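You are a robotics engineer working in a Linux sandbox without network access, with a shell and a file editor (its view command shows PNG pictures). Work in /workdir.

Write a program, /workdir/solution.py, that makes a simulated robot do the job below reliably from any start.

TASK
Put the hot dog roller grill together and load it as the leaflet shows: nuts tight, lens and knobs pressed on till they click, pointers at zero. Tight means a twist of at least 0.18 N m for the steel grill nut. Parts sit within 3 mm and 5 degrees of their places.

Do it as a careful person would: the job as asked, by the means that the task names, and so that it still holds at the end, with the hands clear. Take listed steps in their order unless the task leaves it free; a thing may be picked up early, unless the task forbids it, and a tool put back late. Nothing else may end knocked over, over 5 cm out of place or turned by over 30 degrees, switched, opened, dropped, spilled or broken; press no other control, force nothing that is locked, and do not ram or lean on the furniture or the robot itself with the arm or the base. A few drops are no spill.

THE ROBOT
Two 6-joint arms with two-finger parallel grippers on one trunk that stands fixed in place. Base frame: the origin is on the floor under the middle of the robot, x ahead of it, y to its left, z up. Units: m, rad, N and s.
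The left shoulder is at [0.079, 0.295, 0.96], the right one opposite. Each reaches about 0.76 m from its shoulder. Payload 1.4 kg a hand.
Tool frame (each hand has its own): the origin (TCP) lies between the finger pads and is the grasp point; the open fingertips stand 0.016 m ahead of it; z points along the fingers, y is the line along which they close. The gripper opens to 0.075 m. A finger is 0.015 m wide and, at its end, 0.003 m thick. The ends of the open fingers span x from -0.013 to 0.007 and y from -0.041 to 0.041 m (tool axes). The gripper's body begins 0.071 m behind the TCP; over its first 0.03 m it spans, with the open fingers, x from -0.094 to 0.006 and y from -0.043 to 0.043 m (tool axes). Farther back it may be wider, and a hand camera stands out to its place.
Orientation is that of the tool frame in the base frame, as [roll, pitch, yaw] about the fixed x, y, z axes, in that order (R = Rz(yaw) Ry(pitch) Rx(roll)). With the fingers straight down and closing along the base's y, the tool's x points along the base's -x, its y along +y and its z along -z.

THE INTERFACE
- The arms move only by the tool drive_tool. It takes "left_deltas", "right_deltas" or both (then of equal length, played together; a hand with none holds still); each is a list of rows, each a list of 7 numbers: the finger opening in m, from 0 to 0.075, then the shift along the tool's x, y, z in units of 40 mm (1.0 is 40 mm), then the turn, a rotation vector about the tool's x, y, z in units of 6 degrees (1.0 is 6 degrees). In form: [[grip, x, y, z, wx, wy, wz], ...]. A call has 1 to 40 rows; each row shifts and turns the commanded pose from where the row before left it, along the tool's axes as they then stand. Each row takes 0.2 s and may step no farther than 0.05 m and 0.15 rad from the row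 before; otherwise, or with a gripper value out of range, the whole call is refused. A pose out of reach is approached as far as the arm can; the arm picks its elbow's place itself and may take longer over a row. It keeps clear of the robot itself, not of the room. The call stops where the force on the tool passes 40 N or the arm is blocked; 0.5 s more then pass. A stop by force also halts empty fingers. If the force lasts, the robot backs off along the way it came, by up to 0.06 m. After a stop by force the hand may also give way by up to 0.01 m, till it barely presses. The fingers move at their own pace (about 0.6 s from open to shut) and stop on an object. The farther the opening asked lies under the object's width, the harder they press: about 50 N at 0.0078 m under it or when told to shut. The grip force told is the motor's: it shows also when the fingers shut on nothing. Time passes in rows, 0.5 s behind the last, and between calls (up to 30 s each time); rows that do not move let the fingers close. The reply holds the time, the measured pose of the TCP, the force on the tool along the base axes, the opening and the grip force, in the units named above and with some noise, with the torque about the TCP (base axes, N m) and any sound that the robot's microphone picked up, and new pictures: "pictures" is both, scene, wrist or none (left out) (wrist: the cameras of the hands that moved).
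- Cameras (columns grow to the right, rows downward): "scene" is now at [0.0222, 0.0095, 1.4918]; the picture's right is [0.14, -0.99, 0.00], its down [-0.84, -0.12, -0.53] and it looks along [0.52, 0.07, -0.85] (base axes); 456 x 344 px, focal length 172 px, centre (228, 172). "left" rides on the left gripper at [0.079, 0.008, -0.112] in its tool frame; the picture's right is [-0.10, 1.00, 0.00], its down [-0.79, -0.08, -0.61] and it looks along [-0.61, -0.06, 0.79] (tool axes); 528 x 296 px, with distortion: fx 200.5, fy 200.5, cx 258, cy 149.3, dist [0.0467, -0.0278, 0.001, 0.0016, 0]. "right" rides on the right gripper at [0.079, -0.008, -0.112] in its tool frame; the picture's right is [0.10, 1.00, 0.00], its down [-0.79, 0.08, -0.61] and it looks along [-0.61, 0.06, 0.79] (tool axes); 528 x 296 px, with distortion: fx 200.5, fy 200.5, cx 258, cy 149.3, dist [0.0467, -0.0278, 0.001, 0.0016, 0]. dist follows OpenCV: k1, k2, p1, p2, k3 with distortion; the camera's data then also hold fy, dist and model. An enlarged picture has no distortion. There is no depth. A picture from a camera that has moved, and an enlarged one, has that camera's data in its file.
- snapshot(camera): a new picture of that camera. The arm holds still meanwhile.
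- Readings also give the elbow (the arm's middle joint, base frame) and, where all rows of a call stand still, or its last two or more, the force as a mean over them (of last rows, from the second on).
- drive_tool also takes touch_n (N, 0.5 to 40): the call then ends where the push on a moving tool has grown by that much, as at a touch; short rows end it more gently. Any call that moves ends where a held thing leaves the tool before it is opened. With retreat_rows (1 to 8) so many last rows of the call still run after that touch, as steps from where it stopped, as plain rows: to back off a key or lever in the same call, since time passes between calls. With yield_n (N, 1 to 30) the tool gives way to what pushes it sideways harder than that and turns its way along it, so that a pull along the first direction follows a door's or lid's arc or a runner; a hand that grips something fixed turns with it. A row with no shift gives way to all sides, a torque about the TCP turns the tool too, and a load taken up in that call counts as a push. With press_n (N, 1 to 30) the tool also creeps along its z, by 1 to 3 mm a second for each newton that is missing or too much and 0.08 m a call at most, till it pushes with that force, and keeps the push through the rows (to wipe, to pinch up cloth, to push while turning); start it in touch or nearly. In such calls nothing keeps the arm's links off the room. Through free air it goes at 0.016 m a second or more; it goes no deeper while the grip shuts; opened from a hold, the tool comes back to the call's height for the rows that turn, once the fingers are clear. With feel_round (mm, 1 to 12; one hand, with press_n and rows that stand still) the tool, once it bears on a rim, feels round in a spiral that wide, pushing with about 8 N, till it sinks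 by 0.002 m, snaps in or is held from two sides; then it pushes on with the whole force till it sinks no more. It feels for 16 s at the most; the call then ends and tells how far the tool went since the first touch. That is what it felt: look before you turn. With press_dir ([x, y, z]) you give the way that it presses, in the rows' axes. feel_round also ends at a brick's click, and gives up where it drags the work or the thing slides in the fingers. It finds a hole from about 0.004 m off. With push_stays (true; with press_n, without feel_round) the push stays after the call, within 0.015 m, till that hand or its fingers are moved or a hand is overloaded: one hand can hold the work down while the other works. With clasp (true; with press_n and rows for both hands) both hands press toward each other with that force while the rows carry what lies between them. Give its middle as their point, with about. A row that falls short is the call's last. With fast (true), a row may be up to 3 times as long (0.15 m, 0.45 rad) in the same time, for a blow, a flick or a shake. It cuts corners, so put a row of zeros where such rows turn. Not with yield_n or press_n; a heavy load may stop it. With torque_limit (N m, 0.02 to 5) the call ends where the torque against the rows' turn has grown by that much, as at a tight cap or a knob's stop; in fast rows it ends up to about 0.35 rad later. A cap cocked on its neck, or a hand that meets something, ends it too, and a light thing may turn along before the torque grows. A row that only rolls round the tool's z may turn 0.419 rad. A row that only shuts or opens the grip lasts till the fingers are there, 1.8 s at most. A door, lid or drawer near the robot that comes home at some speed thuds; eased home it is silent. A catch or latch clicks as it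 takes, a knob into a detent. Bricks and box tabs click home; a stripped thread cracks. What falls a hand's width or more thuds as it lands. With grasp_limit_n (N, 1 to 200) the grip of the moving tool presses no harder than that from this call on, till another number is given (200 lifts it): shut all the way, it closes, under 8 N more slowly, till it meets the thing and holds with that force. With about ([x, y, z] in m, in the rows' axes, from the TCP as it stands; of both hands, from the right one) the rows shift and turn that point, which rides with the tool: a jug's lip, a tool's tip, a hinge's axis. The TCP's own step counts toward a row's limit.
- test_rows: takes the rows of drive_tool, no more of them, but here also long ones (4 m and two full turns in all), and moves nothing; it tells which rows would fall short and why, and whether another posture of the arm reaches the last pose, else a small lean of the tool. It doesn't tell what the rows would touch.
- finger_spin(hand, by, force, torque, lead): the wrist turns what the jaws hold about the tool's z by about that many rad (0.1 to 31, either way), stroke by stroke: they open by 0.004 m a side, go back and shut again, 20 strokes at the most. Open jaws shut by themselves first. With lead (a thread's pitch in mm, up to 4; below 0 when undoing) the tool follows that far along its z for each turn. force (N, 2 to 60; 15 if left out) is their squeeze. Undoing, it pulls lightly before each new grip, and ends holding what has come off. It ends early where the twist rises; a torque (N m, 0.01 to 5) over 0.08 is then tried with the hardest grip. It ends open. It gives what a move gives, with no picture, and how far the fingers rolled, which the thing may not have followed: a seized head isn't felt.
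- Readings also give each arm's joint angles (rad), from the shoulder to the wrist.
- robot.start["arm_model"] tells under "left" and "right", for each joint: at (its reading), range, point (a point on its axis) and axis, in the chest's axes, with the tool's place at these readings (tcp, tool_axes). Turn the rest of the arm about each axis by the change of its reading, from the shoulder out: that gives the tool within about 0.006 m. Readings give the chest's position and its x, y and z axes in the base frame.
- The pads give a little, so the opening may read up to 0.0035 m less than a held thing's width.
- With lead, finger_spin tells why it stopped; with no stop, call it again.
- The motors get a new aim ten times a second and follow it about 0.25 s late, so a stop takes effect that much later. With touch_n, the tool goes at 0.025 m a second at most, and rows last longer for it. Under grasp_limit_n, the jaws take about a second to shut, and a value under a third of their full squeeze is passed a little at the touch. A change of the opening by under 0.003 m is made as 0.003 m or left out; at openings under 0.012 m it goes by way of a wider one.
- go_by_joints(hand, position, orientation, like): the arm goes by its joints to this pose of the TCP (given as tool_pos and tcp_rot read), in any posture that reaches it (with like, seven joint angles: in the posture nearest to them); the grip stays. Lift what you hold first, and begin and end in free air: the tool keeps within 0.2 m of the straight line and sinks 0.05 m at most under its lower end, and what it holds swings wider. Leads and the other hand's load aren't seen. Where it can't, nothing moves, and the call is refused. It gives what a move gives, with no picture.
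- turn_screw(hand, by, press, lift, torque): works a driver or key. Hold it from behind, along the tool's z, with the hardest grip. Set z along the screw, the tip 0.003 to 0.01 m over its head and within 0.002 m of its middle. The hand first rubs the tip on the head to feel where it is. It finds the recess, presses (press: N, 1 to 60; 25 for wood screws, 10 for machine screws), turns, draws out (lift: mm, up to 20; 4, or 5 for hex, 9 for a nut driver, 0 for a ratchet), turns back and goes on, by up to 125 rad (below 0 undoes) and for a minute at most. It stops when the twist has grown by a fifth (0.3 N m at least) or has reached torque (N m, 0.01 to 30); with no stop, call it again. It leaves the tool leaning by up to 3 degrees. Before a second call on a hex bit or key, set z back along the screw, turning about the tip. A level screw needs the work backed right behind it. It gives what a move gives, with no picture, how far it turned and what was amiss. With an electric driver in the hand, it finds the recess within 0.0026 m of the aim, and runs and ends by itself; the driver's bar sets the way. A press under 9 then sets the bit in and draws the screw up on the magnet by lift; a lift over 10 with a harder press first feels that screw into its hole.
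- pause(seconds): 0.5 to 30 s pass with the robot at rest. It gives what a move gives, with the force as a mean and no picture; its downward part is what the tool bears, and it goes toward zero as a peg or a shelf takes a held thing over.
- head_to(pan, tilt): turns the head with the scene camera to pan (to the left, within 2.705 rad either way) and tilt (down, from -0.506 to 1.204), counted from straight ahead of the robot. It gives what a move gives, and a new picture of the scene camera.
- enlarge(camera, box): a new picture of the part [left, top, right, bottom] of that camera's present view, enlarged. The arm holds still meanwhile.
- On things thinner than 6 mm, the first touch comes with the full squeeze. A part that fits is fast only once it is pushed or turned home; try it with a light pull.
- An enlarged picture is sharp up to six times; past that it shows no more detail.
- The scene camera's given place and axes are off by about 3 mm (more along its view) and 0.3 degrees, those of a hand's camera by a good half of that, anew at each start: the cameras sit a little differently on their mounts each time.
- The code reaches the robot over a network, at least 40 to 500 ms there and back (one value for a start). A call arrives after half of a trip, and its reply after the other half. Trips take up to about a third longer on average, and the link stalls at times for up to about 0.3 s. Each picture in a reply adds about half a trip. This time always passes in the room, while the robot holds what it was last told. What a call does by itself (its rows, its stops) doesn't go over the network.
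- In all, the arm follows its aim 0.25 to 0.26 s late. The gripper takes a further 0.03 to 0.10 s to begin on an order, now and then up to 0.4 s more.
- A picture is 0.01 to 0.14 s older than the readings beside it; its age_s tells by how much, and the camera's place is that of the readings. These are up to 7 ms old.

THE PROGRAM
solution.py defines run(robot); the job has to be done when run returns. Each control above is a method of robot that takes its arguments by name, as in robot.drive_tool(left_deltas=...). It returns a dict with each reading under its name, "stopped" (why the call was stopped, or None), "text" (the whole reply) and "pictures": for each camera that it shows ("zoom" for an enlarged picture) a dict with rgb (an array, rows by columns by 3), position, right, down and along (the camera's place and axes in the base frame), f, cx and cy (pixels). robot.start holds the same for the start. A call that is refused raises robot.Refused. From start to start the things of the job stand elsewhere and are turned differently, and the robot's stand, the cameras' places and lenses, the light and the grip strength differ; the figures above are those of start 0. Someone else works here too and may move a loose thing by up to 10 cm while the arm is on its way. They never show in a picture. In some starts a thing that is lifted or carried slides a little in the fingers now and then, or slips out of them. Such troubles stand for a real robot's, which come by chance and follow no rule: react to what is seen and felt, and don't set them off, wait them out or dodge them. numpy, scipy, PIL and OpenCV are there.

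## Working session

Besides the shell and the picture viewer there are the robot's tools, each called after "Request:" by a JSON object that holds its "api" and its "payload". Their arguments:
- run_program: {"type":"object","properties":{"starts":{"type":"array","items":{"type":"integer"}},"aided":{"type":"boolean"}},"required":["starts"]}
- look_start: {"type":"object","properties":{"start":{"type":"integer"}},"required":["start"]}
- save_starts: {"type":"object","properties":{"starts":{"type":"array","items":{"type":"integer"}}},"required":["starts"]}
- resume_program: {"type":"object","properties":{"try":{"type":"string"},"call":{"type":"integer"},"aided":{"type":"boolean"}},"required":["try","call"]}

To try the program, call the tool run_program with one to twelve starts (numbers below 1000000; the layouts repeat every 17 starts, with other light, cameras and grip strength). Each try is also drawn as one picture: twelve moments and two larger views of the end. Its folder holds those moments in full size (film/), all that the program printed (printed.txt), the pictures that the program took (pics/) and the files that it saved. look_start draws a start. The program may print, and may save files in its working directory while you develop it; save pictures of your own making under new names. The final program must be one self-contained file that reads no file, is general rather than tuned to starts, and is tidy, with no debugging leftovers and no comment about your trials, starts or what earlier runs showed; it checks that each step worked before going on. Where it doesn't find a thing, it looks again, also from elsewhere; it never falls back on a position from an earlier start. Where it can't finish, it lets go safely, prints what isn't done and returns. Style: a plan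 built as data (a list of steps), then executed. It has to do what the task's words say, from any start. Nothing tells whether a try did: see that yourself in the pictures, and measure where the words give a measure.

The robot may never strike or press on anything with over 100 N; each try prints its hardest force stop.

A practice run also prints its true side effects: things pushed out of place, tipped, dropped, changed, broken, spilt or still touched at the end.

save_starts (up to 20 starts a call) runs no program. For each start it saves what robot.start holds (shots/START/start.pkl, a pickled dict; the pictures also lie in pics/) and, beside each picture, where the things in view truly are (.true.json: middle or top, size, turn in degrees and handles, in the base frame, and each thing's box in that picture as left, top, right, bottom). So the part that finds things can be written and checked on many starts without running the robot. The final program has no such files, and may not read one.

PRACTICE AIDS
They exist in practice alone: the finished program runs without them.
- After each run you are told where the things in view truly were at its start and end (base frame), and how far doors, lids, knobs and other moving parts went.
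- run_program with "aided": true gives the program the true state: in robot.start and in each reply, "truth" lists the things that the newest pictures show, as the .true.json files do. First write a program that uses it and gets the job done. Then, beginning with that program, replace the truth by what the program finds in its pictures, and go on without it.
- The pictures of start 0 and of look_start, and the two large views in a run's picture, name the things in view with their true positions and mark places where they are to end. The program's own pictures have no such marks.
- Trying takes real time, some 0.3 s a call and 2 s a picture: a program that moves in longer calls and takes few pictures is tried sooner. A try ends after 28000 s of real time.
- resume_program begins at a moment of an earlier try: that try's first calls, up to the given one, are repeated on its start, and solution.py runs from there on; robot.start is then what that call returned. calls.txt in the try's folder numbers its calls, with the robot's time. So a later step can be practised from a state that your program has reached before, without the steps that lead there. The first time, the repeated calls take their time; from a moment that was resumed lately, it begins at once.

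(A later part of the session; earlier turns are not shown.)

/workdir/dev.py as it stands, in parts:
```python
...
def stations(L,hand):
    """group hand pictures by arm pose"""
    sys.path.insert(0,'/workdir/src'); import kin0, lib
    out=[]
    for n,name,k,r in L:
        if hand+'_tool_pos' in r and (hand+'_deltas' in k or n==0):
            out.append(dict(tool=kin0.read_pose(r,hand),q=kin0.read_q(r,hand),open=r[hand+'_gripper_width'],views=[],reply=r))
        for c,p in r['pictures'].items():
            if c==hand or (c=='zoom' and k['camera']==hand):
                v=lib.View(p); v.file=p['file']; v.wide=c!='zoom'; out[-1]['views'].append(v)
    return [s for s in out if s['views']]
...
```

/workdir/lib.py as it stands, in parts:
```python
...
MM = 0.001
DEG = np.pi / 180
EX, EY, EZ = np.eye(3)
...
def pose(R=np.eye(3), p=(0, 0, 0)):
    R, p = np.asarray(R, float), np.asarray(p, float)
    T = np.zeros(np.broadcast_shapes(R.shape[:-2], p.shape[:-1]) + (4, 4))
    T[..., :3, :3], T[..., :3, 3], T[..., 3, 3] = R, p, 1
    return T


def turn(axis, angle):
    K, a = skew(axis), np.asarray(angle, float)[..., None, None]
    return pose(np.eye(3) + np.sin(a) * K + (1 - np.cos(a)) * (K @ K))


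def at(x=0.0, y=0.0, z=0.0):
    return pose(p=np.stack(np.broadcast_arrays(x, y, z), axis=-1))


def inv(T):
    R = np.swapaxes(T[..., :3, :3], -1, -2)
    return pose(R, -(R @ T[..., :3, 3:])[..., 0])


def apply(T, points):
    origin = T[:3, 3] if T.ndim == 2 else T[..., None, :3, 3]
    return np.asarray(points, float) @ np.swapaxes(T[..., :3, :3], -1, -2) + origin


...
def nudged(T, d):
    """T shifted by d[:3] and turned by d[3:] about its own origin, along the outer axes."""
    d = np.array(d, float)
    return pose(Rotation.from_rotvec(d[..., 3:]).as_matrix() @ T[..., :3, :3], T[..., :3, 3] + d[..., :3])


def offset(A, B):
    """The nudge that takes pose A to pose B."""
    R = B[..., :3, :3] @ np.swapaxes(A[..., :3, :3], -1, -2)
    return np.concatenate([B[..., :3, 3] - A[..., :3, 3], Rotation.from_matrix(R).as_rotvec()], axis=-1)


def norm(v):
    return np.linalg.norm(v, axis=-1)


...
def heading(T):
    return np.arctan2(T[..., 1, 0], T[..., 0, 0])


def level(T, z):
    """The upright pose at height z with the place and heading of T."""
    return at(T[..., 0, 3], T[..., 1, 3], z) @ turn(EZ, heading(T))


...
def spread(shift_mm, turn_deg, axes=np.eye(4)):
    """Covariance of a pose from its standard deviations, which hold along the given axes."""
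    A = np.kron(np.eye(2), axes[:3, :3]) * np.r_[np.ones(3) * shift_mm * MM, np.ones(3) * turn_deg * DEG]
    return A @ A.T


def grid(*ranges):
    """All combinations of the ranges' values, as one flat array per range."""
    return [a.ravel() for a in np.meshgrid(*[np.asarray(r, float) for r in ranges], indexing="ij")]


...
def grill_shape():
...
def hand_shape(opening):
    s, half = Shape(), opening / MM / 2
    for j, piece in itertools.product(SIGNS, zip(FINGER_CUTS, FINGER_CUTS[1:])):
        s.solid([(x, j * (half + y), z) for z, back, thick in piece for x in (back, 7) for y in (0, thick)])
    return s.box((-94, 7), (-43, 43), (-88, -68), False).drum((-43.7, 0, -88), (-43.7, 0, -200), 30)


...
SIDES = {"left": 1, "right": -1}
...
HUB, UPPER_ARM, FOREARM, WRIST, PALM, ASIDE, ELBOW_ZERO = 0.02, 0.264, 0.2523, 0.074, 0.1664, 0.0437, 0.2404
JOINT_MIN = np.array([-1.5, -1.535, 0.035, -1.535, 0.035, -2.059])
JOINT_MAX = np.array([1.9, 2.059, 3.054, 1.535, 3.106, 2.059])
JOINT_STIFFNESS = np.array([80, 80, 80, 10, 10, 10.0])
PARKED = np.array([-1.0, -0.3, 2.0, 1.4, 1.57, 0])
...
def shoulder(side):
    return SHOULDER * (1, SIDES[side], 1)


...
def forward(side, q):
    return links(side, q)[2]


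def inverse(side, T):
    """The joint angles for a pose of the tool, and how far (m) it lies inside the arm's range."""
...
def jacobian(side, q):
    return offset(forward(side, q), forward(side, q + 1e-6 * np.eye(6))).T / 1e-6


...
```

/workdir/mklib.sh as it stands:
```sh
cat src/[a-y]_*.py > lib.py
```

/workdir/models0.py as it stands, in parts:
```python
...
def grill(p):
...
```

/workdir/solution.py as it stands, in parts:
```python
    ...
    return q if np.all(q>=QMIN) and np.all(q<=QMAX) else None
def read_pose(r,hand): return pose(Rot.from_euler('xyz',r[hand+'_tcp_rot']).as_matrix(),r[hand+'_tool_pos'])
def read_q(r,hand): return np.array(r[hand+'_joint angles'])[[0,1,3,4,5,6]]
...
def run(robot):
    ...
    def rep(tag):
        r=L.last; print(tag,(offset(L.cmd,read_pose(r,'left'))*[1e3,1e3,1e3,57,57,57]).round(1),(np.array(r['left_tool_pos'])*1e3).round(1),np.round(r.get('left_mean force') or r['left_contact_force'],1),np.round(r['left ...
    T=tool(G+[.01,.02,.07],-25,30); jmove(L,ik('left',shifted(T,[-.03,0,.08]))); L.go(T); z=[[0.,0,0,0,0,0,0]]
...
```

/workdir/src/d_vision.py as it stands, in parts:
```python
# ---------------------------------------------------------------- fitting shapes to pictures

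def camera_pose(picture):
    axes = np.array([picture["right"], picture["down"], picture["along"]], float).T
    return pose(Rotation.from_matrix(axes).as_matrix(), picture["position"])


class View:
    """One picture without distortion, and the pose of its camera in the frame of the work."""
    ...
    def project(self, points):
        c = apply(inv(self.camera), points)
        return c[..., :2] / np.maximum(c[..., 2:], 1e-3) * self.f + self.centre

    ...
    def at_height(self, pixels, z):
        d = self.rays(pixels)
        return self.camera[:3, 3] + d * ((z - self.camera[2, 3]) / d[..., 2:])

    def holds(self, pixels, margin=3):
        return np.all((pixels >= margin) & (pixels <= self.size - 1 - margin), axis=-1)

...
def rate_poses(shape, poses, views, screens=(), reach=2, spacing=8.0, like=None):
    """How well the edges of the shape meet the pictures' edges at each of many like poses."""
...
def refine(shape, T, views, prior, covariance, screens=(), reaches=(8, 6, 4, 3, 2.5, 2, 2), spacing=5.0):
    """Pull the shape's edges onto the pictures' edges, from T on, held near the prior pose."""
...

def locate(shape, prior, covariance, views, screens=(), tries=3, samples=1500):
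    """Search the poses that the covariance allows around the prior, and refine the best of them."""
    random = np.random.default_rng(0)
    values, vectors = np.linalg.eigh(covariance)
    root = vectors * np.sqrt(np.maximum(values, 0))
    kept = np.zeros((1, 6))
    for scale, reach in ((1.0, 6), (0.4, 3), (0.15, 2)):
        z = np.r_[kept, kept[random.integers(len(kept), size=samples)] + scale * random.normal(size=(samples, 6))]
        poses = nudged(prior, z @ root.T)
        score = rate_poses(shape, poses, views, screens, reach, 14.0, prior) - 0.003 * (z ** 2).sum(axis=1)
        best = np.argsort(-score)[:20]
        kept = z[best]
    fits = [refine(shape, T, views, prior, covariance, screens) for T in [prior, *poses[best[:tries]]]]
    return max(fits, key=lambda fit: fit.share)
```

```bash
cd /workdir && python3 - <<'E'
s=open('src/d_vision.py').read()
s=s.replace('''    random = np.random.default_rng(0)
''','''    first = refine(shape, prior, views, prior, covariance, screens)
    if first.share >= enough or not first.count:
        return first
    random = np.random.default_rng(0)
''').replace("screens=(), tries=3, samples=1500):","screens=(), enough=0.72, samples=2000):").replace('''for T in [prior, *poses[best[:tries]]]]
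    return max(fits, key=lambda fit: fit.share)
''','''for T in poses[best[:3]]]
    return max([first, *fits], key=lambda fit: fit.share)


def zoom_box(wide, points, most):
    """The part of a wide view, of its own proportions, that shows the points; at most so many times enlarged."""
    points = points[apply(inv(wide.camera), points)[:, 2] > 0.02]
    pixels = np.clip(wide.project(points), 0, wide.size) if len(points) else np.array([(0, 0), wide.size])
    low, high = pixels.min(axis=0), pixels.max(axis=0)
    size = wide.size * np.clip(((high - low) / wide.size).max(), 1 / most, 0.9)
    corner = np.clip((low + high - size) / 2, 0, wide.size - size)
    return [int(c) for c in (*corner, *(corner + size))]


def around(point, radius):
    return point + radius * np.r_[np.eye(3), -np.eye(3)]
''')
open('src/d_vision.py','w').write(s)
E
cat > src/f_arm.py <<'E'
# ---------------------------------------------------------------- an arm, and what is known of its true pose

class Trouble(Exception):
    """A step went wrong in a way that another try may mend."""


class Arm:
    """Moves one arm. A Kalman filter keeps the errors of its readings, of its camera's seat and of its grasp."""

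    JOINTS, PLAY, BASE, MOUNT, GRIP = (slice(i, i + 6) for i in range(0, 30, 6))
    PLAY_SPREAD = np.array([0.1, 0.12, 0.15, 0.2, 0.2, 0.2]) * DEG
    BACKLASH = 0.12 * DEG

    def __init__(self, robot, side):
        self.robot, self.side = robot, side
        self.x, self.P = np.zeros(30), np.zeros((30, 30))
        self.P[self.JOINTS, self.JOINTS] = np.diag(np.array([0.8, 1.2, 1.5, 2.5, 2.5, 2.5]) * DEG) ** 2
        self.P[self.PLAY, self.PLAY] = np.diag(self.PLAY_SPREAD) ** 2
        self.P[self.BASE, self.BASE] = spread(5, 0.6)
        self.P[self.MOUNT, self.MOUNT] = spread(2.2, 0.25)
        self.reading = self.aim = self.read(robot.start)
        self.q, self.lash, self.lead = inverse(side, self.reading)[0], 0.0, np.zeros(6)
        self.note(robot.start)
        self.wide = View(robot.start["pictures"][side])
        self.mount = inv(self.reading) @ self.wide.camera
        self.opening, self.held, self.grip, self.calibrated = 0.075, None, np.eye(4), False

    # -- what it knows

    def read(self, reply):
        return pose(Rotation.from_euler("xyz", reply[self.side + "_tcp_rot"]).as_matrix(),
                    reply[self.side + "_tool_pos"])

    def note(self, reply):
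        """Take in the readings of a reply."""
        self.reply, self.reading = reply, self.read(reply)
        self.width = reply[self.side + "_gripper_width"]
        self.force, self.moment = (np.array(reply[self.side + key]) for key in ("_contact_force", "_moment"))
        q = inverse(self.side, self.reading)[0]
        self.lash = np.clip(self.lash - (q[0] - self.q[0]), -self.BACKLASH, self.BACKLASH)
        kept = np.exp(-0.015 - norm(q - self.q) / (60 * DEG))
        scale = np.ones(30)
        scale[self.PLAY] = kept
        self.q, self.x, self.P = q, self.x * scale, self.P * np.outer(scale, scale)
        self.P[self.PLAY, self.PLAY] += np.diag(self.PLAY_SPREAD) ** 2 * (1 - kept ** 2)

    def base(self, x):
        return nudged(at(*shoulder(self.side)), x[..., self.BASE]) @ at(*-shoulder(self.side))

    def tool(self, x=None):
        x = self.x if x is None else x
        q = self.q + x[..., self.JOINTS] + x[..., self.PLAY] + self.lash * np.eye(6)[0]
        return self.base(x) @ forward(self.side, q)

    def camera(self, x=None):
        x = self.x if x is None else x
        return self.tool(x) @ nudged(self.mount, x[..., self.MOUNT])

    def in_hand(self, x=None):
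        return nudged(self.grip, (self.x if x is None else x)[..., self.GRIP])

    def load(self, x=None):
        return self.tool(x) @ self.in_hand(x)

    def set_grip(self, grip, covariance):
        self.grip, self.x[self.GRIP], self.P[self.GRIP], self.P[:, self.GRIP] = grip, 0, 0, 0
        self.P[self.GRIP, self.GRIP] = covariance

    def solve(self, T):
        """The readings of the joints at which the tool truly lies at T, and the room left in the arm's range."""
        q, _ = inverse(self.side, inv(self.base(self.x)) @ T)
        q = q - self.x[self.JOINTS] - self.x[self.PLAY]
        stretch = (UPPER_ARM + FOREARM) * (1 - np.cos((q[..., 2] - ELBOW_ZERO).clip(0) / 2))
        room = np.minimum(stretch, 0.1 * np.minimum(q - JOINT_MIN, JOINT_MAX - q).min(axis=-1))
        return q, np.minimum(room, _)

    # -- what it sees

    def view(self, points, most=4.0):
        self.wide.camera = self.camera()
        reply = self.robot.enlarge(camera=self.side, box=zoom_box(self.wide, points, most))
        return View(reply["pictures"]["zoom"], self.camera())

    def screens(self, margin=2 * MM):
        held = [(self.held.kind.shape, self.load(), margin)] if self.held else []
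        return [(hand_shape(self.width), self.tool(), margin), *held]

    def observe(self, shape, place, views, slack, screens=(), least=0.4, riding=True, **search):
        """Fit a shape whose pose is place(state) to views, and learn from where it lies. Returns the fit or None."""
        start, camera = self.x.copy(), self.camera()

        def seen(x):
            x = x + np.r_[np.zeros((1, 30)), 1e-6 * np.eye(30)]
            T = np.broadcast_to(camera @ inv(self.camera(x)) @ place(x) if riding else place(x), (31, 4, 4))
            H = offset(T[0], T[1:]).T / 1e-6
            return T[0], H, H @ self.P @ H.T + slack

        prior, H, S = seen(start)
        fit = locate(shape, prior, S, views, screens, **search)
        if fit.share < least or fit.count < 12:
            return None
        for _ in range(3):
            T, H, S = seen(self.x)
            gain = self.P @ H.T @ np.linalg.inv(S)
            self.x = start + gain @ (offset(T, fit.T) + H @ (self.x - start))
        self.P = self.P - gain @ (S - np.linalg.inv(np.linalg.inv(fit.covariance) + 1e-3 * np.linalg.inv(S))) @ gain.T
        if riding:
            fit.T = self.camera() @ inv(camera) @ fit.T
            for view in views:
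                view.camera = self.camera()
        return fit

    # -- how it moves

    def drive(self, aims, **options):
        """Send the aim through the given poses, one row each. Raises Trouble where the robot stops the call."""
        steps = inv(np.array([self.aim, *aims[:-1]])) @ aims
        rows = np.c_[np.full(len(aims), self.opening), offset(np.eye(4), steps) / np.repeat((0.04, 6 * DEG), 3)]
        self.aim = aims[-1]
        for i in range(0, len(rows), 40):
            self.note(self.robot.drive_tool(**{self.side + "_deltas": rows[i:i + 40].tolist()}, **options))
            if self.reply["stopped"]:
                self.aim, self.lead = self.reading, np.zeros(6)
                raise Trouble(self.reply["stopped"])

    def swing(self, path, pace=0.025):
        """Go through the given joint angles, starting and ending gently."""
        path = np.array([inverse(self.side, self.aim)[0], *path])
        fine = np.concatenate([np.linspace(a, b, 30) for a, b in zip(path, path[1:])])
        poses = forward(self.side, fine)
        steps = offset(poses[:-1], poses[1:])
        run = np.r_[0, np.cumsum(np.maximum(norm(steps[:, :3]) / pace, norm(steps[:, 3:]) / (4 * pace)) + 1e-9)]
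        speeds = np.arange(int(run[-1]) + 5) + 1.0
        speeds = np.minimum(3, np.minimum(speeds, speeds[::-1]))
        marks = np.cumsum(speeds) / speeds.sum() * run[-1]
        self.lead = np.zeros(6)
        self.drive(forward(self.side, np.array([np.interp(marks, run, joint) for joint in fine.T]).T))

    def aim_for(self, T, push=(0, 0, 0), twist=(0, 0, 0)):
        """The aim that brings the tool to T and there presses with push and twist, as the joints are soft."""
        q = self.solve(T)[0]
        ahead = q[0] - self.q[0] - self.lash
        q[0] += self.BACKLASH * np.sign(ahead) if abs(ahead) > 0.03 * DEG else -self.lash
        give = jacobian(self.side, q).T @ np.r_[push, twist] / JOINT_STIFFNESS
        q = inverse(self.side, nudged(forward(self.side, q), self.lead))[0] + give
        return forward(self.side, np.clip(q, JOINT_MIN + (0, 0, 0.3, 0, 0, 0), JOINT_MAX))

    def move(self, T, pace=0.012, push=(0, 0, 0), twist=(0, 0, 0), **options):
        """Take the tool straight to T."""
        way = offset(self.aim, self.aim_for(T, push, twist))
        count = int(max(norm(way[:3]) / pace, norm(way[3:]) / (5 * pace))) + 1
        self.drive(nudged(self.aim, np.outer(np.arange(1, count + 1) / count, way)), **options)

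    def settle(self, T, sideways=1.0, upward=1.5, turned=0.6, tries=6):
        """Take the tool to T and correct it until it rests there within so many mm and degrees."""
        for _ in range(tries):
            self.move(T)
            miss = offset(self.tool(), T)
            if norm(miss[:2]) < sideways * MM and abs(miss[2]) < upward * MM and norm(miss[3:]) < turned * DEG:
                return True
            self.lead += 0.7 * miss.clip(-0.008, 0.008)
        return False

    def jaws(self, opening, **options):
        self.opening = float(np.clip(opening, 0, 0.075))
        self.drive(self.aim[None], **options)


E
cat > src/g_head.py <<'E'
# ---------------------------------------------------------------- the head camera

TABLE_Z = 0.74
GRILL = grill_shape()


class Head:
    """The scene camera. Its pictures define the frame of the work, levelled by the grill."""

    def __init__(self, robot):
        self.robot, self.fix = robot, np.eye(4)
        self.wide = View(robot.start["pictures"]["scene"])

    def take(self, picture):
        return View(picture, camera_pose(picture) @ self.fix)

    def snapshot(self):
        self.wide = self.take(self.robot.snapshot(camera="scene")["pictures"]["scene"])
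        return self.wide

    def face(self, point):
        d = point - self.wide.camera[:3, 3]
        reply = self.robot.head_to(pan=float(np.arctan2(d[1], d[0])),
                                   tilt=float(min(np.arctan2(-d[2], norm(d[:2])), 1.2)))
        self.wide = self.take(reply["pictures"]["scene"])

    def view(self, points):
        if self.wide.holds(self.wide.project(points), 0).mean() < 0.7:
            self.face(points.mean(axis=0))
        return self.take(self.robot.enlarge(camera="scene", box=zoom_box(self.wide, points, 6))["pictures"]["zoom"])

    def tiles(self, grill):
        """Enlarged pictures of the table all around the grill."""
        square = np.c_[tuple(grid((-0.16, 0, 0.16), (-0.17, 0, 0.17), [0]))]
        return [self.view(apply(grill, square + (x, y, 0))) for y in (-0.45, -0.15, 0.15, 0.45) for x in (-0.12, 0.16)]

    def find_grill(self):
        """The pose of the grill: the red patch that its edges fit best. None if there is none."""
        wide = self.snapshot()
        red, green, blue = np.moveaxis(wide.rgb.astype(float) + 1, -1, 0)
        mask = cv2.morphologyEx((red > 2.3 * green).astype(np.uint8), cv2.MORPH_CLOSE, np.ones((5, 5)))
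        _, _, stats, centres = cv2.connectedComponentsWithStats(mask)
        for i in 1 + np.argsort(-stats[1:, cv2.CC_STAT_AREA])[:3]:
            middle = wide.at_height(centres[i], TABLE_Z + 0.04)
            view = self.view(around(middle, 0.2))
            x, y = grid(*[np.arange(-0.07, 0.071, 0.005)] * 2)
            best = []
            for yaw in np.arctan2(middle[1], middle[0]) + np.arange(-90, 91, 3) * DEG:
                poses = at(middle[0] + x, middle[1] + y, TABLE_Z) @ turn(EZ, yaw)
                score = rate_poses(GRILL, poses, [view], reach=3, spacing=25)
                best.append((score.max(), poses[score.argmax()]))
            fits = [locate(GRILL, T, spread((5, 5, 4), (0.3, 0.3, 2)), [view])
                    for _, T in sorted(best, key=lambda b: -b[0])[:3]]
            fit = max(fits, key=lambda f: f.share)
            if fit.share > 0.45:
                view = self.view(apply(fit.T, np.concatenate(GRILL.corners)))
                T = refine(GRILL, fit.T, [view], level(fit.T, TABLE_Z), spread((5, 5, 4), (0.3, 0.3, 2))).T
                change = level(T, TABLE_Z) @ inv(T)
                self.fix = self.fix @ inv(view.camera) @ change @ view.camera
                self.wide.camera = change @ self.wide.camera
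                return level(T, TABLE_Z)
        return None


E
cat > exp/rec.py <<'E'
import pickle, time
np.set_printoptions(precision=4,suppress=True,linewidth=200)
U=np.array([1e3]*3+[57.3]*3)
class Rec:
    def __init__(s,robot):
        s.r=robot; s.start=robot.start; s.Refused=robot.Refused; s.f=open('log.pkl','wb'); s.n=0; s.dump('start',{},robot.start)
    def dump(s,name,k,r):
        d={a:b for a,b in r.items() if a!='pictures'}
        d['pictures']={c:{a:b for a,b in p.items() if a!='rgb'} for c,p in r.get('pictures',{}).items()}
        pickle.dump((s.n,name,k,d),s.f); s.f.flush()
    def __getattr__(s,name):
        def call(**k):
            r=getattr(s.r,name)(**k); s.n+=1; s.dump(name,k,r); return r
        return call
E
cat > exp/e9.py <<'E'
def run(robot):
    robot=Rec(robot); arms={h:Arm(robot,h) for h in SIDES}; head=Head(robot)
    for a in arms.values(): a.swing([PARKED],0.035)
    G=head.find_grill(); print(G[:3,3],heading(G)/DEG,offset(np.eye(4),head.fix)*U)
    views=head.tiles(G)
    pickle.dump((G,[v.camera for v in views]),open('survey.pkl','wb'))
E
sh mklib.sh; cat lib.py exp/rec.py exp/e9.py > solution.py
```

```text
(no output)
```

Request:
{"api": "run_program", "payload": {"starts": [0,1,2,3,5,6,7,10,12,13,15], "aided": true}}

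```text
start 0: the program ran to its end; ended at 13 s after 13 calls; force stops 0; side effects: none; picture: runs/012_start0/film.png
truly, at the start (base frame, m): roller grill middle [0.57, 0.015, 0.795], turned -90.0 degrees; black drip pan middle [0.71, -0.352, 0.748], turned -79.0 degrees; grill roller middle [0.462, 0.427, 0.76], turned 2.0 degrees; grill roller middle [0.463, 0.377, 0.76], turned 2.0 degrees; grill roller middle [0.465, 0.327, 0.76], turned 2.0 degrees; grill roller middle [0.467, 0.277, 0.76], turned 2.0 degrees; grill roller middle [0.468, 0.226, 0.76], turned 2.0 degrees; axle cover middle [0.644, 0.315, 0.746], turned -6.0 degrees; axle cover middle [0.768, 0.318, 0.746], turned 57.0 degrees; splash guard middle [0.475, -0.403, 0.782], turned -7.0 degrees; smoked wiener middle [0.468, -0.173, 0.756], turned 0.0 degrees; smoked wiener middle [0.468, -0.223, 0.756], turned 0.0 degrees; smoked wiener middle [0.468, -0.277, 0.756], turned 0.0 degrees; smoked wiener middle [0.468, -0.323, 0.756], turned 0.0 degrees; steel grill nut middle [0.425, 0.138, 0.749], turned -26.0 degrees; grill knob middle [0.367, 0.066, 0.751], turned -109.0 degrees
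truly, at the end (base frame, m): roller grill middle [0.57, 0.015, 0.795], turned -90.0 degrees; black drip pan middle [0.71, -0.352, 0.748], turned -79.0 degrees; grill roller middle [0.462, 0.427, 0.76], turned 2.0 degrees; grill roller middle [0.463, 0.377, 0.76], turned 2.0 degrees; grill roller middle [0.465, 0.327, 0.76], turned 2.0 degrees; grill roller middle [0.467, 0.277, 0.76], turned 2.0 degrees; grill roller middle [0.468, 0.226, 0.76], turned 2.0 degrees; axle cover middle [0.644, 0.315, 0.746], turned -6.0 degrees; axle cover middle [0.768, 0.318, 0.746], turned 57.0 degrees; splash guard middle [0.475, -0.403, 0.782], turned -7.0 degrees; smoked wiener middle [0.468, -0.173, 0.756], turned 0.0 degrees; smoked wiener middle [0.468, -0.223, 0.756], turned 0.0 degrees; smoked wiener middle [0.468, -0.277, 0.756], turned 0.0 degrees; smoked wiener middle [0.468, -0.323, 0.756], turned 0.0 degrees; steel grill nut middle [0.425, 0.138, 0.749], turned -26.0 degrees; grill knob middle [0.367, 0.066, 0.751], turned -109.0 degrees
[0.5726 0.0134 0.74  ] 0.09677444078065557 [ 3.4485 -3.6455 -2.6726 -0.1274 -0.222   0.138 ]

start 1: the program ran to its end; ended at 12 s after 13 calls; force stops 0; side effects: none; picture: runs/012_start1/film.png
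truly, at the start (base frame, m): roller grill middle [0.557, 0.015, 0.795], turned -90.0 degrees; black drip pan middle [0.757, -0.343, 0.748], turned -18.0 degrees; grill roller middle [0.477, 0.406, 0.76], turned -2.0 degrees; grill roller middle [0.475, 0.356, 0.76], turned -2.0 degrees; grill roller middle [0.473, 0.306, 0.76], turned -2.0 degrees; grill roller middle [0.471, 0.256, 0.76], turned -2.0 degrees; grill roller middle [0.469, 0.205, 0.76], turned -2.0 degrees; axle cover middle [0.647, 0.318, 0.746], turned -18.0 degrees; axle cover middle [0.747, 0.367, 0.746], turned -3.0 degrees; splash guard middle [0.495, -0.408, 0.782], turned 0.0 degrees; smoked wiener middle [0.471, -0.18, 0.756], turned 0.0 degrees; smoked wiener middle [0.472, -0.23, 0.756], turned 0.0 degrees; smoked wiener middle [0.472, -0.283, 0.756], turned 0.0 degrees; smoked wiener middle [0.472, -0.33, 0.756], turned 0.0 degrees; steel grill nut middle [0.399, 0.141, 0.749], turned 66.0 degrees; grill knob middle [0.406, 0.085, 0.751], turned 177.0 degrees
truly, at the end (base frame, m): roller grill middle [0.557, 0.015, 0.795], turned -90.0 degrees; black drip pan middle [0.757, -0.343, 0.748], turned -18.0 degrees; grill roller middle [0.477, 0.406, 0.76], turned -2.0 degrees; grill roller middle [0.475, 0.356, 0.76], turned -2.0 degrees; grill roller middle [0.473, 0.306, 0.76], turned -2.0 degrees; grill roller middle [0.471, 0.256, 0.76], turned -2.0 degrees; grill roller middle [0.469, 0.205, 0.76], turned -2.0 degrees; axle cover middle [0.647, 0.318, 0.746], turned -18.0 degrees; axle cover middle [0.747, 0.367, 0.746], turned -3.0 degrees; splash guard middle [0.495, -0.408, 0.782], turned 0.0 degrees; smoked wiener middle [0.471, -0.18, 0.756], turned 0.0 degrees; smoked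 wiener middle [0.472, -0.23, 0.756], turned 0.0 degrees; smoked wiener middle [0.472, -0.283, 0.756], turned 0.0 degrees; smoked wiener middle [0.472, -0.33, 0.756], turned 0.0 degrees; steel grill nut middle [0.399, 0.141, 0.749], turned 66.0 degrees; grill knob middle [0.406, 0.085, 0.751], turned 177.0 degrees
[0.5629 0.0241 0.74  ] -0.5120870277001816 [-2.0647 -4.6702  5.103  -0.5179  0.1192 -0.0996]

start 2: the program ran to its end; ended at 13 s after 13 calls; force stops 0; side effects: none; picture: runs/012_start2/film.png
truly, at the start (base frame, m): roller grill middle [0.463, 0.343, 0.795], turned -45.0 degrees; black drip pan middle [0.789, 0.213, 0.748], turned 81.0 degrees; grill roller middle [0.139, 0.581, 0.76], turned 45.0 degrees; grill roller middle [0.175, 0.546, 0.76], turned 45.0 degrees; grill roller middle [0.21, 0.511, 0.76], turned 45.0 degrees; grill roller middle [0.246, 0.476, 0.76], turned 45.0 degrees; grill roller middle [0.282, 0.44, 0.76], turned 45.0 degrees; axle cover middle [0.354, 0.762, 0.746], turned 179.0 degrees; axle cover middle [0.43, 0.644, 0.746], turned 125.0 degrees; splash guard middle [0.671, -0.024, 0.782], turned 42.0 degrees; smoked wiener middle [0.513, 0.123, 0.756], turned 43.0 degrees; smoked wiener middle [0.547, 0.086, 0.756], turned 43.0 degrees; smoked wiener middle [0.583, 0.047, 0.756], turned 43.0 degrees; smoked wiener middle [0.615, 0.012, 0.756], turned 43.0 degrees; steel grill nut middle [0.258, 0.313, 0.749], turned 66.0 degrees; grill knob middle [0.287, 0.26, 0.751], turned 93.0 degrees
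truly, at the end (base frame, m): roller grill middle [0.463, 0.343, 0.795], turned -45.0 degrees; black drip pan middle [0.789, 0.213, 0.748], turned 81.0 degrees; grill roller middle [0.139, 0.581, 0.76], turned 45.0 degrees; grill roller middle [0.175, 0.546, 0.76], turned 45.0 degrees; grill roller middle [0.21, 0.511, 0.76], turned 45.0 degrees; grill roller middle [0.246, 0.476, 0.76], turned 45.0 degrees; grill roller middle [0.282, 0.44, 0.76], turned 45.0 degrees; axle cover middle [0.354, 0.762, 0.746], turned 179.0 degrees; axle cover middle [0.43, 0.644, 0.746], turned 125.0 degrees; splash guard middle [0.671, -0.024, 0.782], turned 42.0 degrees; smoked wiener middle [0.513, 0.123, 0.756], turned 43.0 degrees; smoked wiener middle [0.547, 0.086, 0.756], turned 43.0 degrees; smoked wiener middle [0.583, 0.047, 0.756], turned 43.0 degrees; smoked wiener middle [0.615, 0.012, 0.756], turned 43.0 degrees; steel grill nut middle [0.258, 0.313, 0.749], turned 66.0 degrees; grill knob middle [0.287, 0.26, 0.751], turned 93.0 degrees
[0.4662 0.3433 0.74  ] 44.739202142160316 [-2.235  -3.3214 -2.2734 -0.1398  0.1498 -0.0812]

start 3: the program ran to its end; ended at 10 s after 13 calls; force stops 0; side effects: none; picture: runs/012_start3/film.png
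truly, at the start (base frame, m): roller grill middle [0.569, -0.035, 0.795], turned -90.0 degrees; black drip pan middle [0.753, -0.339, 0.748], turned 167.0 degrees; grill roller middle [0.474, 0.353, 0.76], turned -2.0 degrees; grill roller middle [0.472, 0.303, 0.76], turned -2.0 degrees; grill roller middle [0.47, 0.253, 0.76], turned -2.0 degrees; grill roller middle [0.469, 0.203, 0.76], turned -2.0 degrees; grill roller middle [0.467, 0.152, 0.76], turned -2.0 degrees; axle cover middle [0.649, 0.364, 0.746], turned 173.0 degrees; axle cover middle [0.773, 0.347, 0.746], turned 77.0 degrees; splash guard middle [0.482, -0.463, 0.782], turned 1.0 degrees; smoked wiener middle [0.475, -0.217, 0.756], turned 2.0 degrees; smoked wiener middle [0.476, -0.267, 0.756], turned 2.0 degrees; smoked wiener middle [0.478, -0.32, 0.756], turned 2.0 degrees; smoked wiener middle [0.48, -0.367, 0.756], turned 2.0 degrees; steel grill nut middle [0.4, 0.088, 0.749], turned -24.0 degrees; grill knob middle [0.43, 0.03, 0.751], turned -86.0 degrees
truly, at the end (base frame, m): roller grill middle [0.569, -0.035, 0.795], turned -90.0 degrees; black drip pan middle [0.753, -0.339, 0.748], turned 167.0 degrees; grill roller middle [0.474, 0.353, 0.76], turned -2.0 degrees; grill roller middle [0.472, 0.303, 0.76], turned -2.0 degrees; grill roller middle [0.47, 0.253, 0.76], turned -2.0 degrees; grill roller middle [0.469, 0.203, 0.76], turned -2.0 degrees; grill roller middle [0.467, 0.152, 0.76], turned -2.0 degrees; axle cover middle [0.649, 0.364, 0.746], turned 173.0 degrees; axle cover middle [0.773, 0.347, 0.746], turned 77.0 degrees; splash guard middle [0.482, -0.463, 0.782], turned 1.0 degrees; smoked wiener middle [0.475, -0.217, 0.756], turned 2.0 degrees; smoked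 wiener middle [0.476, -0.267, 0.756], turned 2.0 degrees; smoked wiener middle [0.478, -0.32, 0.756], turned 2.0 degrees; smoked wiener middle [0.48, -0.367, 0.756], turned 2.0 degrees; steel grill nut middle [0.4, 0.088, 0.749], turned -24.0 degrees; grill knob middle [0.43, 0.03, 0.751], turned -86.0 degrees
[ 0.5644 -0.0371  0.74  ] -0.05258589024480705 [ 0.8894  3.021  -3.7128  0.3365 -0.06    0.0318]

start 5: the program ran to its end; ended at 17 s after 13 calls; force stops 0; side effects: none; picture: runs/012_start5/film.png
truly, at the start (base frame, m): roller grill middle [0.42, -0.335, 0.795], turned -90.0 degrees; black drip pan middle [0.585, -0.667, 0.748], turned -57.0 degrees; grill roller middle [0.337, 0.062, 0.76], turned 3.0 degrees; grill roller middle [0.339, 0.012, 0.76], turned 3.0 degrees; grill roller middle [0.342, -0.038, 0.76], turned 3.0 degrees; grill roller middle [0.344, -0.088, 0.76], turned 3.0 degrees; grill roller middle [0.347, -0.14, 0.76], turned 3.0 degrees; axle cover middle [0.515, -0.03, 0.746], turned 3.0 degrees; axle cover middle [0.645, 0.036, 0.746], turned 152.0 degrees; splash guard middle [0.378, -0.766, 0.782], turned 3.0 degrees; smoked wiener middle [0.384, -0.512, 0.756], turned -5.0 degrees; smoked wiener middle [0.379, -0.561, 0.756], turned -5.0 degrees; smoked wiener middle [0.374, -0.614, 0.756], turned -5.0 degrees; smoked wiener middle [0.37, -0.661, 0.756], turned -5.0 degrees; steel grill nut middle [0.241, -0.194, 0.749], turned -99.0 degrees; grill knob middle [0.242, -0.271, 0.751], turned 107.0 degrees
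truly, at the end (base frame, m): roller grill middle [0.42, -0.335, 0.795], turned -90.0 degrees; black drip pan middle [0.585, -0.667, 0.748], turned -57.0 degrees; grill roller middle [0.337, 0.062, 0.76], turned 3.0 degrees; grill roller middle [0.339, 0.012, 0.76], turned 3.0 degrees; grill roller middle [0.342, -0.038, 0.76], turned 3.0 degrees; grill roller middle [0.344, -0.088, 0.76], turned 3.0 degrees; grill roller middle [0.347, -0.14, 0.76], turned 3.0 degrees; axle cover middle [0.515, -0.03, 0.746], turned 3.0 degrees; axle cover middle [0.645, 0.036, 0.746], turned 152.0 degrees; splash guard middle [0.378, -0.766, 0.782], turned 3.0 degrees; smoked wiener middle [0.384, -0.512, 0.756], turned -5.0 degrees; smoked wiener middle [0.379, -0.561, 0.756], turned -5.0 degrees; smoked wiener middle [0.374, -0.614, 0.756], turned -5.0 degrees; smoked wiener middle [0.37, -0.661, 0.756], turned -5.0 degrees; steel grill nut middle [0.241, -0.194, 0.749], turned -99.0 degrees; grill knob middle [0.242, -0.271, 0.751], turned 107.0 degrees
[ 0.4159 -0.3393  0.74  ] -0.29438238473740536 [ 1.7792 -3.0743 -3.5505 -0.091  -0.1221  0.0601]

start 6: the program ran to its end; ended at 16 s after 13 calls; force stops 0; side effects: none; picture: runs/012_start6/film.png
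truly, at the start (base frame, m): roller grill middle [0.57, 0.015, 0.795], turned -90.0 degrees; black drip pan middle [0.722, -0.308, 0.748], turned 22.0 degrees; grill roller middle [0.512, 0.448, 0.76], turned -7.0 degrees; grill roller middle [0.505, 0.399, 0.76], turned -7.0 degrees; grill roller middle [0.499, 0.349, 0.76], turned -7.0 degrees; grill roller middle [0.493, 0.3, 0.76], turned -7.0 degrees; grill roller middle [0.486, 0.249, 0.76], turned -7.0 degrees; axle cover middle [0.788, 0.315, 0.746], turned -7.0 degrees; axle cover middle [0.68, 0.339, 0.746], turned 178.0 degrees; splash guard middle [0.501, -0.391, 0.782], turned 3.0 degrees; smoked wiener middle [0.468, -0.174, 0.756], turned 0.0 degrees; smoked wiener middle [0.468, -0.224, 0.756], turned 0.0 degrees; smoked wiener middle [0.468, -0.277, 0.756], turned 0.0 degrees; smoked wiener middle [0.468, -0.324, 0.756], turned 0.0 degrees; steel grill nut middle [0.445, 0.182, 0.749], turned -116.0 degrees; grill knob middle [0.36, 0.032, 0.751], turned 139.0 degrees
truly, at the end (base frame, m): roller grill middle [0.57, 0.015, 0.795], turned -90.0 degrees; black drip pan middle [0.722, -0.308, 0.748], turned 22.0 degrees; grill roller middle [0.512, 0.448, 0.76], turned -7.0 degrees; grill roller middle [0.505, 0.399, 0.76], turned -7.0 degrees; grill roller middle [0.499, 0.349, 0.76], turned -7.0 degrees; grill roller middle [0.493, 0.3, 0.76], turned -7.0 degrees; grill roller middle [0.486, 0.249, 0.76], turned -7.0 degrees; axle cover middle [0.788, 0.315, 0.746], turned -7.0 degrees; axle cover middle [0.68, 0.339, 0.746], turned 178.0 degrees; splash guard middle [0.501, -0.391, 0.782], turned 3.0 degrees; smoked wiener middle [0.468, -0.174, 0.756], turned 0.0 degrees; smoked wiener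 middle [0.468, -0.224, 0.756], turned 0.0 degrees; smoked wiener middle [0.468, -0.277, 0.756], turned 0.0 degrees; smoked wiener middle [0.468, -0.324, 0.756], turned 0.0 degrees; steel grill nut middle [0.445, 0.182, 0.749], turned -116.0 degrees; grill knob middle [0.36, 0.032, 0.751], turned 139.0 degrees
[0.5716 0.015  0.74  ] 0.1745831140144349 [ 1.9855 -4.9845 -3.672  -0.1833 -0.1296  0.0765]

start 7: the program ran to its end; ended at 11 s after 13 calls; force stops 0; side effects: none; picture: runs/012_start7/film.png
truly, at the start (base frame, m): roller grill middle [0.57, 0.015, 0.795], turned -90.0 degrees; black drip pan middle [0.678, -0.287, 0.748], turned -165.0 degrees; grill roller middle [0.477, 0.396, 0.76], turned -1.0 degrees; grill roller middle [0.476, 0.346, 0.76], turned -1.0 degrees; grill roller middle [0.475, 0.296, 0.76], turned -1.0 degrees; grill roller middle [0.475, 0.246, 0.76], turned -1.0 degrees; grill roller middle [0.474, 0.194, 0.76], turned -1.0 degrees; axle cover middle [0.635, 0.252, 0.746], turned 9.0 degrees; axle cover middle [0.744, 0.392, 0.746], turned -163.0 degrees; splash guard middle [0.454, -0.39, 0.782], turned 4.0 degrees; smoked wiener middle [0.445, -0.169, 0.756], turned 0.0 degrees; smoked wiener middle [0.445, -0.219, 0.756], turned 0.0 degrees; smoked wiener middle [0.445, -0.272, 0.756], turned 0.0 degrees; smoked wiener middle [0.445, -0.319, 0.756], turned 0.0 degrees; steel grill nut middle [0.409, 0.143, 0.749], turned -99.0 degrees; grill knob middle [0.402, 0.078, 0.751], turned 98.0 degrees
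truly, at the end (base frame, m): roller grill middle [0.57, 0.015, 0.795], turned -90.0 degrees; black drip pan middle [0.678, -0.287, 0.748], turned -165.0 degrees; grill roller middle [0.477, 0.396, 0.76], turned -1.0 degrees; grill roller middle [0.476, 0.346, 0.76], turned -1.0 degrees; grill roller middle [0.475, 0.296, 0.76], turned -1.0 degrees; grill roller middle [0.475, 0.246, 0.76], turned -1.0 degrees; grill roller middle [0.474, 0.194, 0.76], turned -1.0 degrees; axle cover middle [0.635, 0.252, 0.746], turned 9.0 degrees; axle cover middle [0.744, 0.392, 0.746], turned -163.0 degrees; splash guard middle [0.454, -0.39, 0.782], turned 4.0 degrees; smoked wiener middle [0.445, -0.169, 0.756], turned 0.0 degrees; smoked wiener middle [0.445, -0.219, 0.756], turned 0.0 degrees; smoked wiener middle [0.445, -0.272, 0.756], turned 0.0 degrees; smoked wiener middle [0.445, -0.319, 0.756], turned 0.0 degrees; steel grill nut middle [0.409, 0.143, 0.749], turned -99.0 degrees; grill knob middle [0.402, 0.078, 0.751], turned 98.0 degrees
[0.5689 0.0189 0.74  ] 0.3105282591759435 [ 0.1847  0.1089  0.6745 -0.0258 -0.0108  0.0088]

start 10: the program ran to its end; ended at 10 s after 13 calls; force stops 0; side effects: none; picture: runs/012_start10/film.png
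truly, at the start (base frame, m): roller grill middle [0.57, 0.015, 0.795], turned -90.0 degrees; black drip pan middle [0.734, -0.371, 0.748], turned 57.0 degrees; grill roller middle [0.49, 0.433, 0.76], turned -6.0 degrees; grill roller middle [0.484, 0.383, 0.76], turned -6.0 degrees; grill roller middle [0.479, 0.333, 0.76], turned -6.0 degrees; grill roller middle [0.473, 0.284, 0.76], turned -6.0 degrees; grill roller middle [0.468, 0.232, 0.76], turned -6.0 degrees; axle cover middle [0.7, 0.452, 0.746], turned -71.0 degrees; axle cover middle [0.7, 0.307, 0.746], turned -123.0 degrees; splash guard middle [0.478, -0.389, 0.782], turned -4.0 degrees; smoked wiener middle [0.485, -0.169, 0.756], turned -1.0 degrees; smoked wiener middle [0.484, -0.219, 0.756], turned -1.0 degrees; smoked wiener middle [0.483, -0.272, 0.756], turned -1.0 degrees; smoked wiener middle [0.483, -0.319, 0.756], turned -1.0 degrees; steel grill nut middle [0.363, 0.164, 0.749], turned -26.0 degrees; grill knob middle [0.43, 0.023, 0.751], turned -82.0 degrees
truly, at the end (base frame, m): roller grill middle [0.57, 0.015, 0.795], turned -90.0 degrees; black drip pan middle [0.734, -0.371, 0.748], turned 57.0 degrees; grill roller middle [0.49, 0.433, 0.76], turned -6.0 degrees; grill roller middle [0.484, 0.383, 0.76], turned -6.0 degrees; grill roller middle [0.479, 0.333, 0.76], turned -6.0 degrees; grill roller middle [0.473, 0.284, 0.76], turned -6.0 degrees; grill roller middle [0.468, 0.232, 0.76], turned -6.0 degrees; axle cover middle [0.7, 0.452, 0.746], turned -71.0 degrees; axle cover middle [0.7, 0.307, 0.746], turned -123.0 degrees; splash guard middle [0.478, -0.389, 0.782], turned -4.0 degrees; smoked wiener middle [0.485, -0.169, 0.756], turned -1.0 degrees; smoked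 wiener middle [0.484, -0.219, 0.756], turned -1.0 degrees; smoked wiener middle [0.483, -0.272, 0.756], turned -1.0 degrees; smoked wiener middle [0.483, -0.319, 0.756], turned -1.0 degrees; steel grill nut middle [0.363, 0.164, 0.749], turned -26.0 degrees; grill knob middle [0.43, 0.023, 0.751], turned -82.0 degrees
[0.5705 0.0148 0.74  ] 0.20853439888953648 [ 2.0488 -0.7425 -2.7599  0.0504 -0.1375  0.0745]

start 12: the program ran to its end; ended at 9 s after 13 calls; force stops 0; side effects: none; picture: runs/012_start12/film.png
truly, at the start (base frame, m): roller grill middle [0.57, 0.115, 0.795], turned -90.0 degrees; black drip pan middle [0.678, -0.215, 0.748], turned -164.0 degrees; grill roller middle [0.489, 0.483, 0.76], turned -1.0 degrees; grill roller middle [0.489, 0.433, 0.76], turned -1.0 degrees; grill roller middle [0.488, 0.383, 0.76], turned -1.0 degrees; grill roller middle [0.488, 0.333, 0.76], turned -1.0 degrees; grill roller middle [0.487, 0.282, 0.76], turned -1.0 degrees; axle cover middle [0.752, 0.513, 0.746], turned -137.0 degrees; axle cover middle [0.438, 0.564, 0.746], turned -93.0 degrees; splash guard middle [0.449, -0.303, 0.782], turned -3.0 degrees; smoked wiener middle [0.459, -0.073, 0.756], turned -5.0 degrees; smoked wiener middle [0.455, -0.123, 0.756], turned -5.0 degrees; smoked wiener middle [0.45, -0.175, 0.756], turned -5.0 degrees; smoked wiener middle [0.447, -0.222, 0.756], turned -5.0 degrees; steel grill nut middle [0.385, 0.228, 0.749], turned -11.0 degrees; grill knob middle [0.39, 0.169, 0.751], turned -60.0 degrees
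truly, at the end (base frame, m): roller grill middle [0.57, 0.115, 0.795], turned -90.0 degrees; black drip pan middle [0.678, -0.215, 0.748], turned -164.0 degrees; grill roller middle [0.489, 0.483, 0.76], turned -1.0 degrees; grill roller middle [0.489, 0.433, 0.76], turned -1.0 degrees; grill roller middle [0.488, 0.383, 0.76], turned -1.0 degrees; grill roller middle [0.488, 0.333, 0.76], turned -1.0 degrees; grill roller middle [0.487, 0.282, 0.76], turned -1.0 degrees; axle cover middle [0.752, 0.513, 0.746], turned -137.0 degrees; axle cover middle [0.438, 0.564, 0.746], turned -93.0 degrees; splash guard middle [0.449, -0.303, 0.782], turned -3.0 degrees; smoked wiener middle [0.459, -0.073, 0.756], turned -5.0 degrees; smoked wiener middle [0.455, -0.123, 0.756], turned -5.0 degrees; smoked wiener middle [0.45, -0.175, 0.756], turned -5.0 degrees; smoked wiener middle [0.447, -0.222, 0.756], turned -5.0 degrees; steel grill nut middle [0.385, 0.228, 0.749], turned -11.0 degrees; grill knob middle [0.39, 0.169, 0.751], turned -60.0 degrees
[0.5713 0.1182 0.74  ] 0.06406864432578623 [-3.2512 -3.7221  2.7766 -0.3522  0.1985 -0.1453]

start 13: the program ran to its end; ended at 13 s after 13 calls; force stops 0; side effects: none; picture: runs/012_start13/film.png
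truly, at the start (base frame, m): roller grill middle [0.562, 0.017, 0.795], turned -90.0 degrees; black drip pan middle [0.746, -0.313, 0.748], turned -32.0 degrees; grill roller middle [0.463, 0.388, 0.76], turned -1.0 degrees; grill roller middle [0.462, 0.338, 0.76], turned -1.0 degrees; grill roller middle [0.461, 0.288, 0.76], turned -1.0 degrees; grill roller middle [0.461, 0.238, 0.76], turned -1.0 degrees; grill roller middle [0.46, 0.186, 0.76], turned -1.0 degrees; axle cover middle [0.757, 0.389, 0.746], turned 5.0 degrees; axle cover middle [0.616, 0.275, 0.746], turned -6.0 degrees; splash guard middle [0.449, -0.403, 0.782], turned -2.0 degrees; smoked wiener middle [0.467, -0.172, 0.756], turned 0.0 degrees; smoked wiener middle [0.467, -0.222, 0.756], turned 0.0 degrees; smoked wiener middle [0.468, -0.275, 0.756], turned 0.0 degrees; smoked wiener middle [0.468, -0.322, 0.756], turned 0.0 degrees; steel grill nut middle [0.403, 0.126, 0.749], turned 2.0 degrees; grill knob middle [0.413, 0.018, 0.751], turned -39.0 degrees
truly, at the end (base frame, m): roller grill middle [0.562, 0.017, 0.795], turned -90.0 degrees; black drip pan middle [0.746, -0.313, 0.748], turned -32.0 degrees; grill roller middle [0.463, 0.388, 0.76], turned -1.0 degrees; grill roller middle [0.462, 0.338, 0.76], turned -1.0 degrees; grill roller middle [0.461, 0.288, 0.76], turned -1.0 degrees; grill roller middle [0.461, 0.238, 0.76], turned -1.0 degrees; grill roller middle [0.46, 0.186, 0.76], turned -1.0 degrees; axle cover middle [0.757, 0.389, 0.746], turned 5.0 degrees; axle cover middle [0.616, 0.275, 0.746], turned -6.0 degrees; splash guard middle [0.449, -0.403, 0.782], turned -2.0 degrees; smoked wiener middle [0.467, -0.172, 0.756], turned 0.0 degrees; smoked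 wiener middle [0.467, -0.222, 0.756], turned 0.0 degrees; smoked wiener middle [0.468, -0.275, 0.756], turned 0.0 degrees; smoked wiener middle [0.468, -0.322, 0.756], turned 0.0 degrees; steel grill nut middle [0.403, 0.126, 0.749], turned 2.0 degrees; grill knob middle [0.413, 0.018, 0.751], turned -39.0 degrees
[0.5621 0.02   0.74  ] 0.09111140172095292 [ 0.2849 -0.8901  2.4393 -0.1592 -0.0181  0.0119]

start 15: the program ran to its end; ended at 13 s after 13 calls; force stops 0; side effects: none; picture: runs/012_start15/film.png
truly, at the start (base frame, m): roller grill middle [0.407, -0.34, 0.795], turned -85.0 degrees; black drip pan middle [0.592, -0.653, 0.748], turned -65.0 degrees; grill roller middle [0.421, 0.09, 0.76], turned -12.0 degrees; grill roller middle [0.41, 0.041, 0.76], turned -12.0 degrees; grill roller middle [0.4, -0.008, 0.76], turned -12.0 degrees; grill roller middle [0.39, -0.057, 0.76], turned -12.0 degrees; grill roller middle [0.38, -0.107, 0.76], turned -12.0 degrees; axle cover middle [0.625, -0.093, 0.746], turned 89.0 degrees; axle cover middle [0.607, 0.069, 0.746], turned 142.0 degrees; splash guard middle [0.33, -0.757, 0.782], turned 1.0 degrees; smoked wiener middle [0.326, -0.527, 0.756], turned 4.0 degrees; smoked wiener middle [0.329, -0.577, 0.756], turned 4.0 degrees; smoked wiener middle [0.333, -0.63, 0.756], turned 4.0 degrees; smoked wiener middle [0.336, -0.677, 0.756], turned 4.0 degrees; steel grill nut middle [0.215, -0.216, 0.749], turned -155.0 degrees; grill knob middle [0.252, -0.289, 0.751], turned -101.0 degrees
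truly, at the end (base frame, m): roller grill middle [0.407, -0.34, 0.795], turned -85.0 degrees; black drip pan middle [0.592, -0.653, 0.748], turned -65.0 degrees; grill roller middle [0.421, 0.09, 0.76], turned -12.0 degrees; grill roller middle [0.41, 0.041, 0.76], turned -12.0 degrees; grill roller middle [0.4, -0.008, 0.76], turned -12.0 degrees; grill roller middle [0.39, -0.057, 0.76], turned -12.0 degrees; grill roller middle [0.38, -0.107, 0.76], turned -12.0 degrees; axle cover middle [0.625, -0.093, 0.746], turned 89.0 degrees; axle cover middle [0.607, 0.069, 0.746], turned 142.0 degrees; splash guard middle [0.33, -0.757, 0.782], turned 1.0 degrees; smoked wiener middle [0.326, -0.527, 0.756], turned 4.0 degrees; smoked wiener middle [0.329, -0.577, 0.756], turned 4.0 degrees; smoked wiener middle [0.333, -0.63, 0.756], turned 4.0 degrees; smoked wiener middle [0.336, -0.677, 0.756], turned 4.0 degrees; steel grill nut middle [0.215, -0.216, 0.749], turned -155.0 degrees; grill knob middle [0.252, -0.289, 0.751], turned -101.0 degrees
[ 0.4153 -0.3419  0.74  ] 5.227683176626753 [ 0.3539 -7.0562 -1.1049 -0.4472 -0.0242  0.011 ]
```

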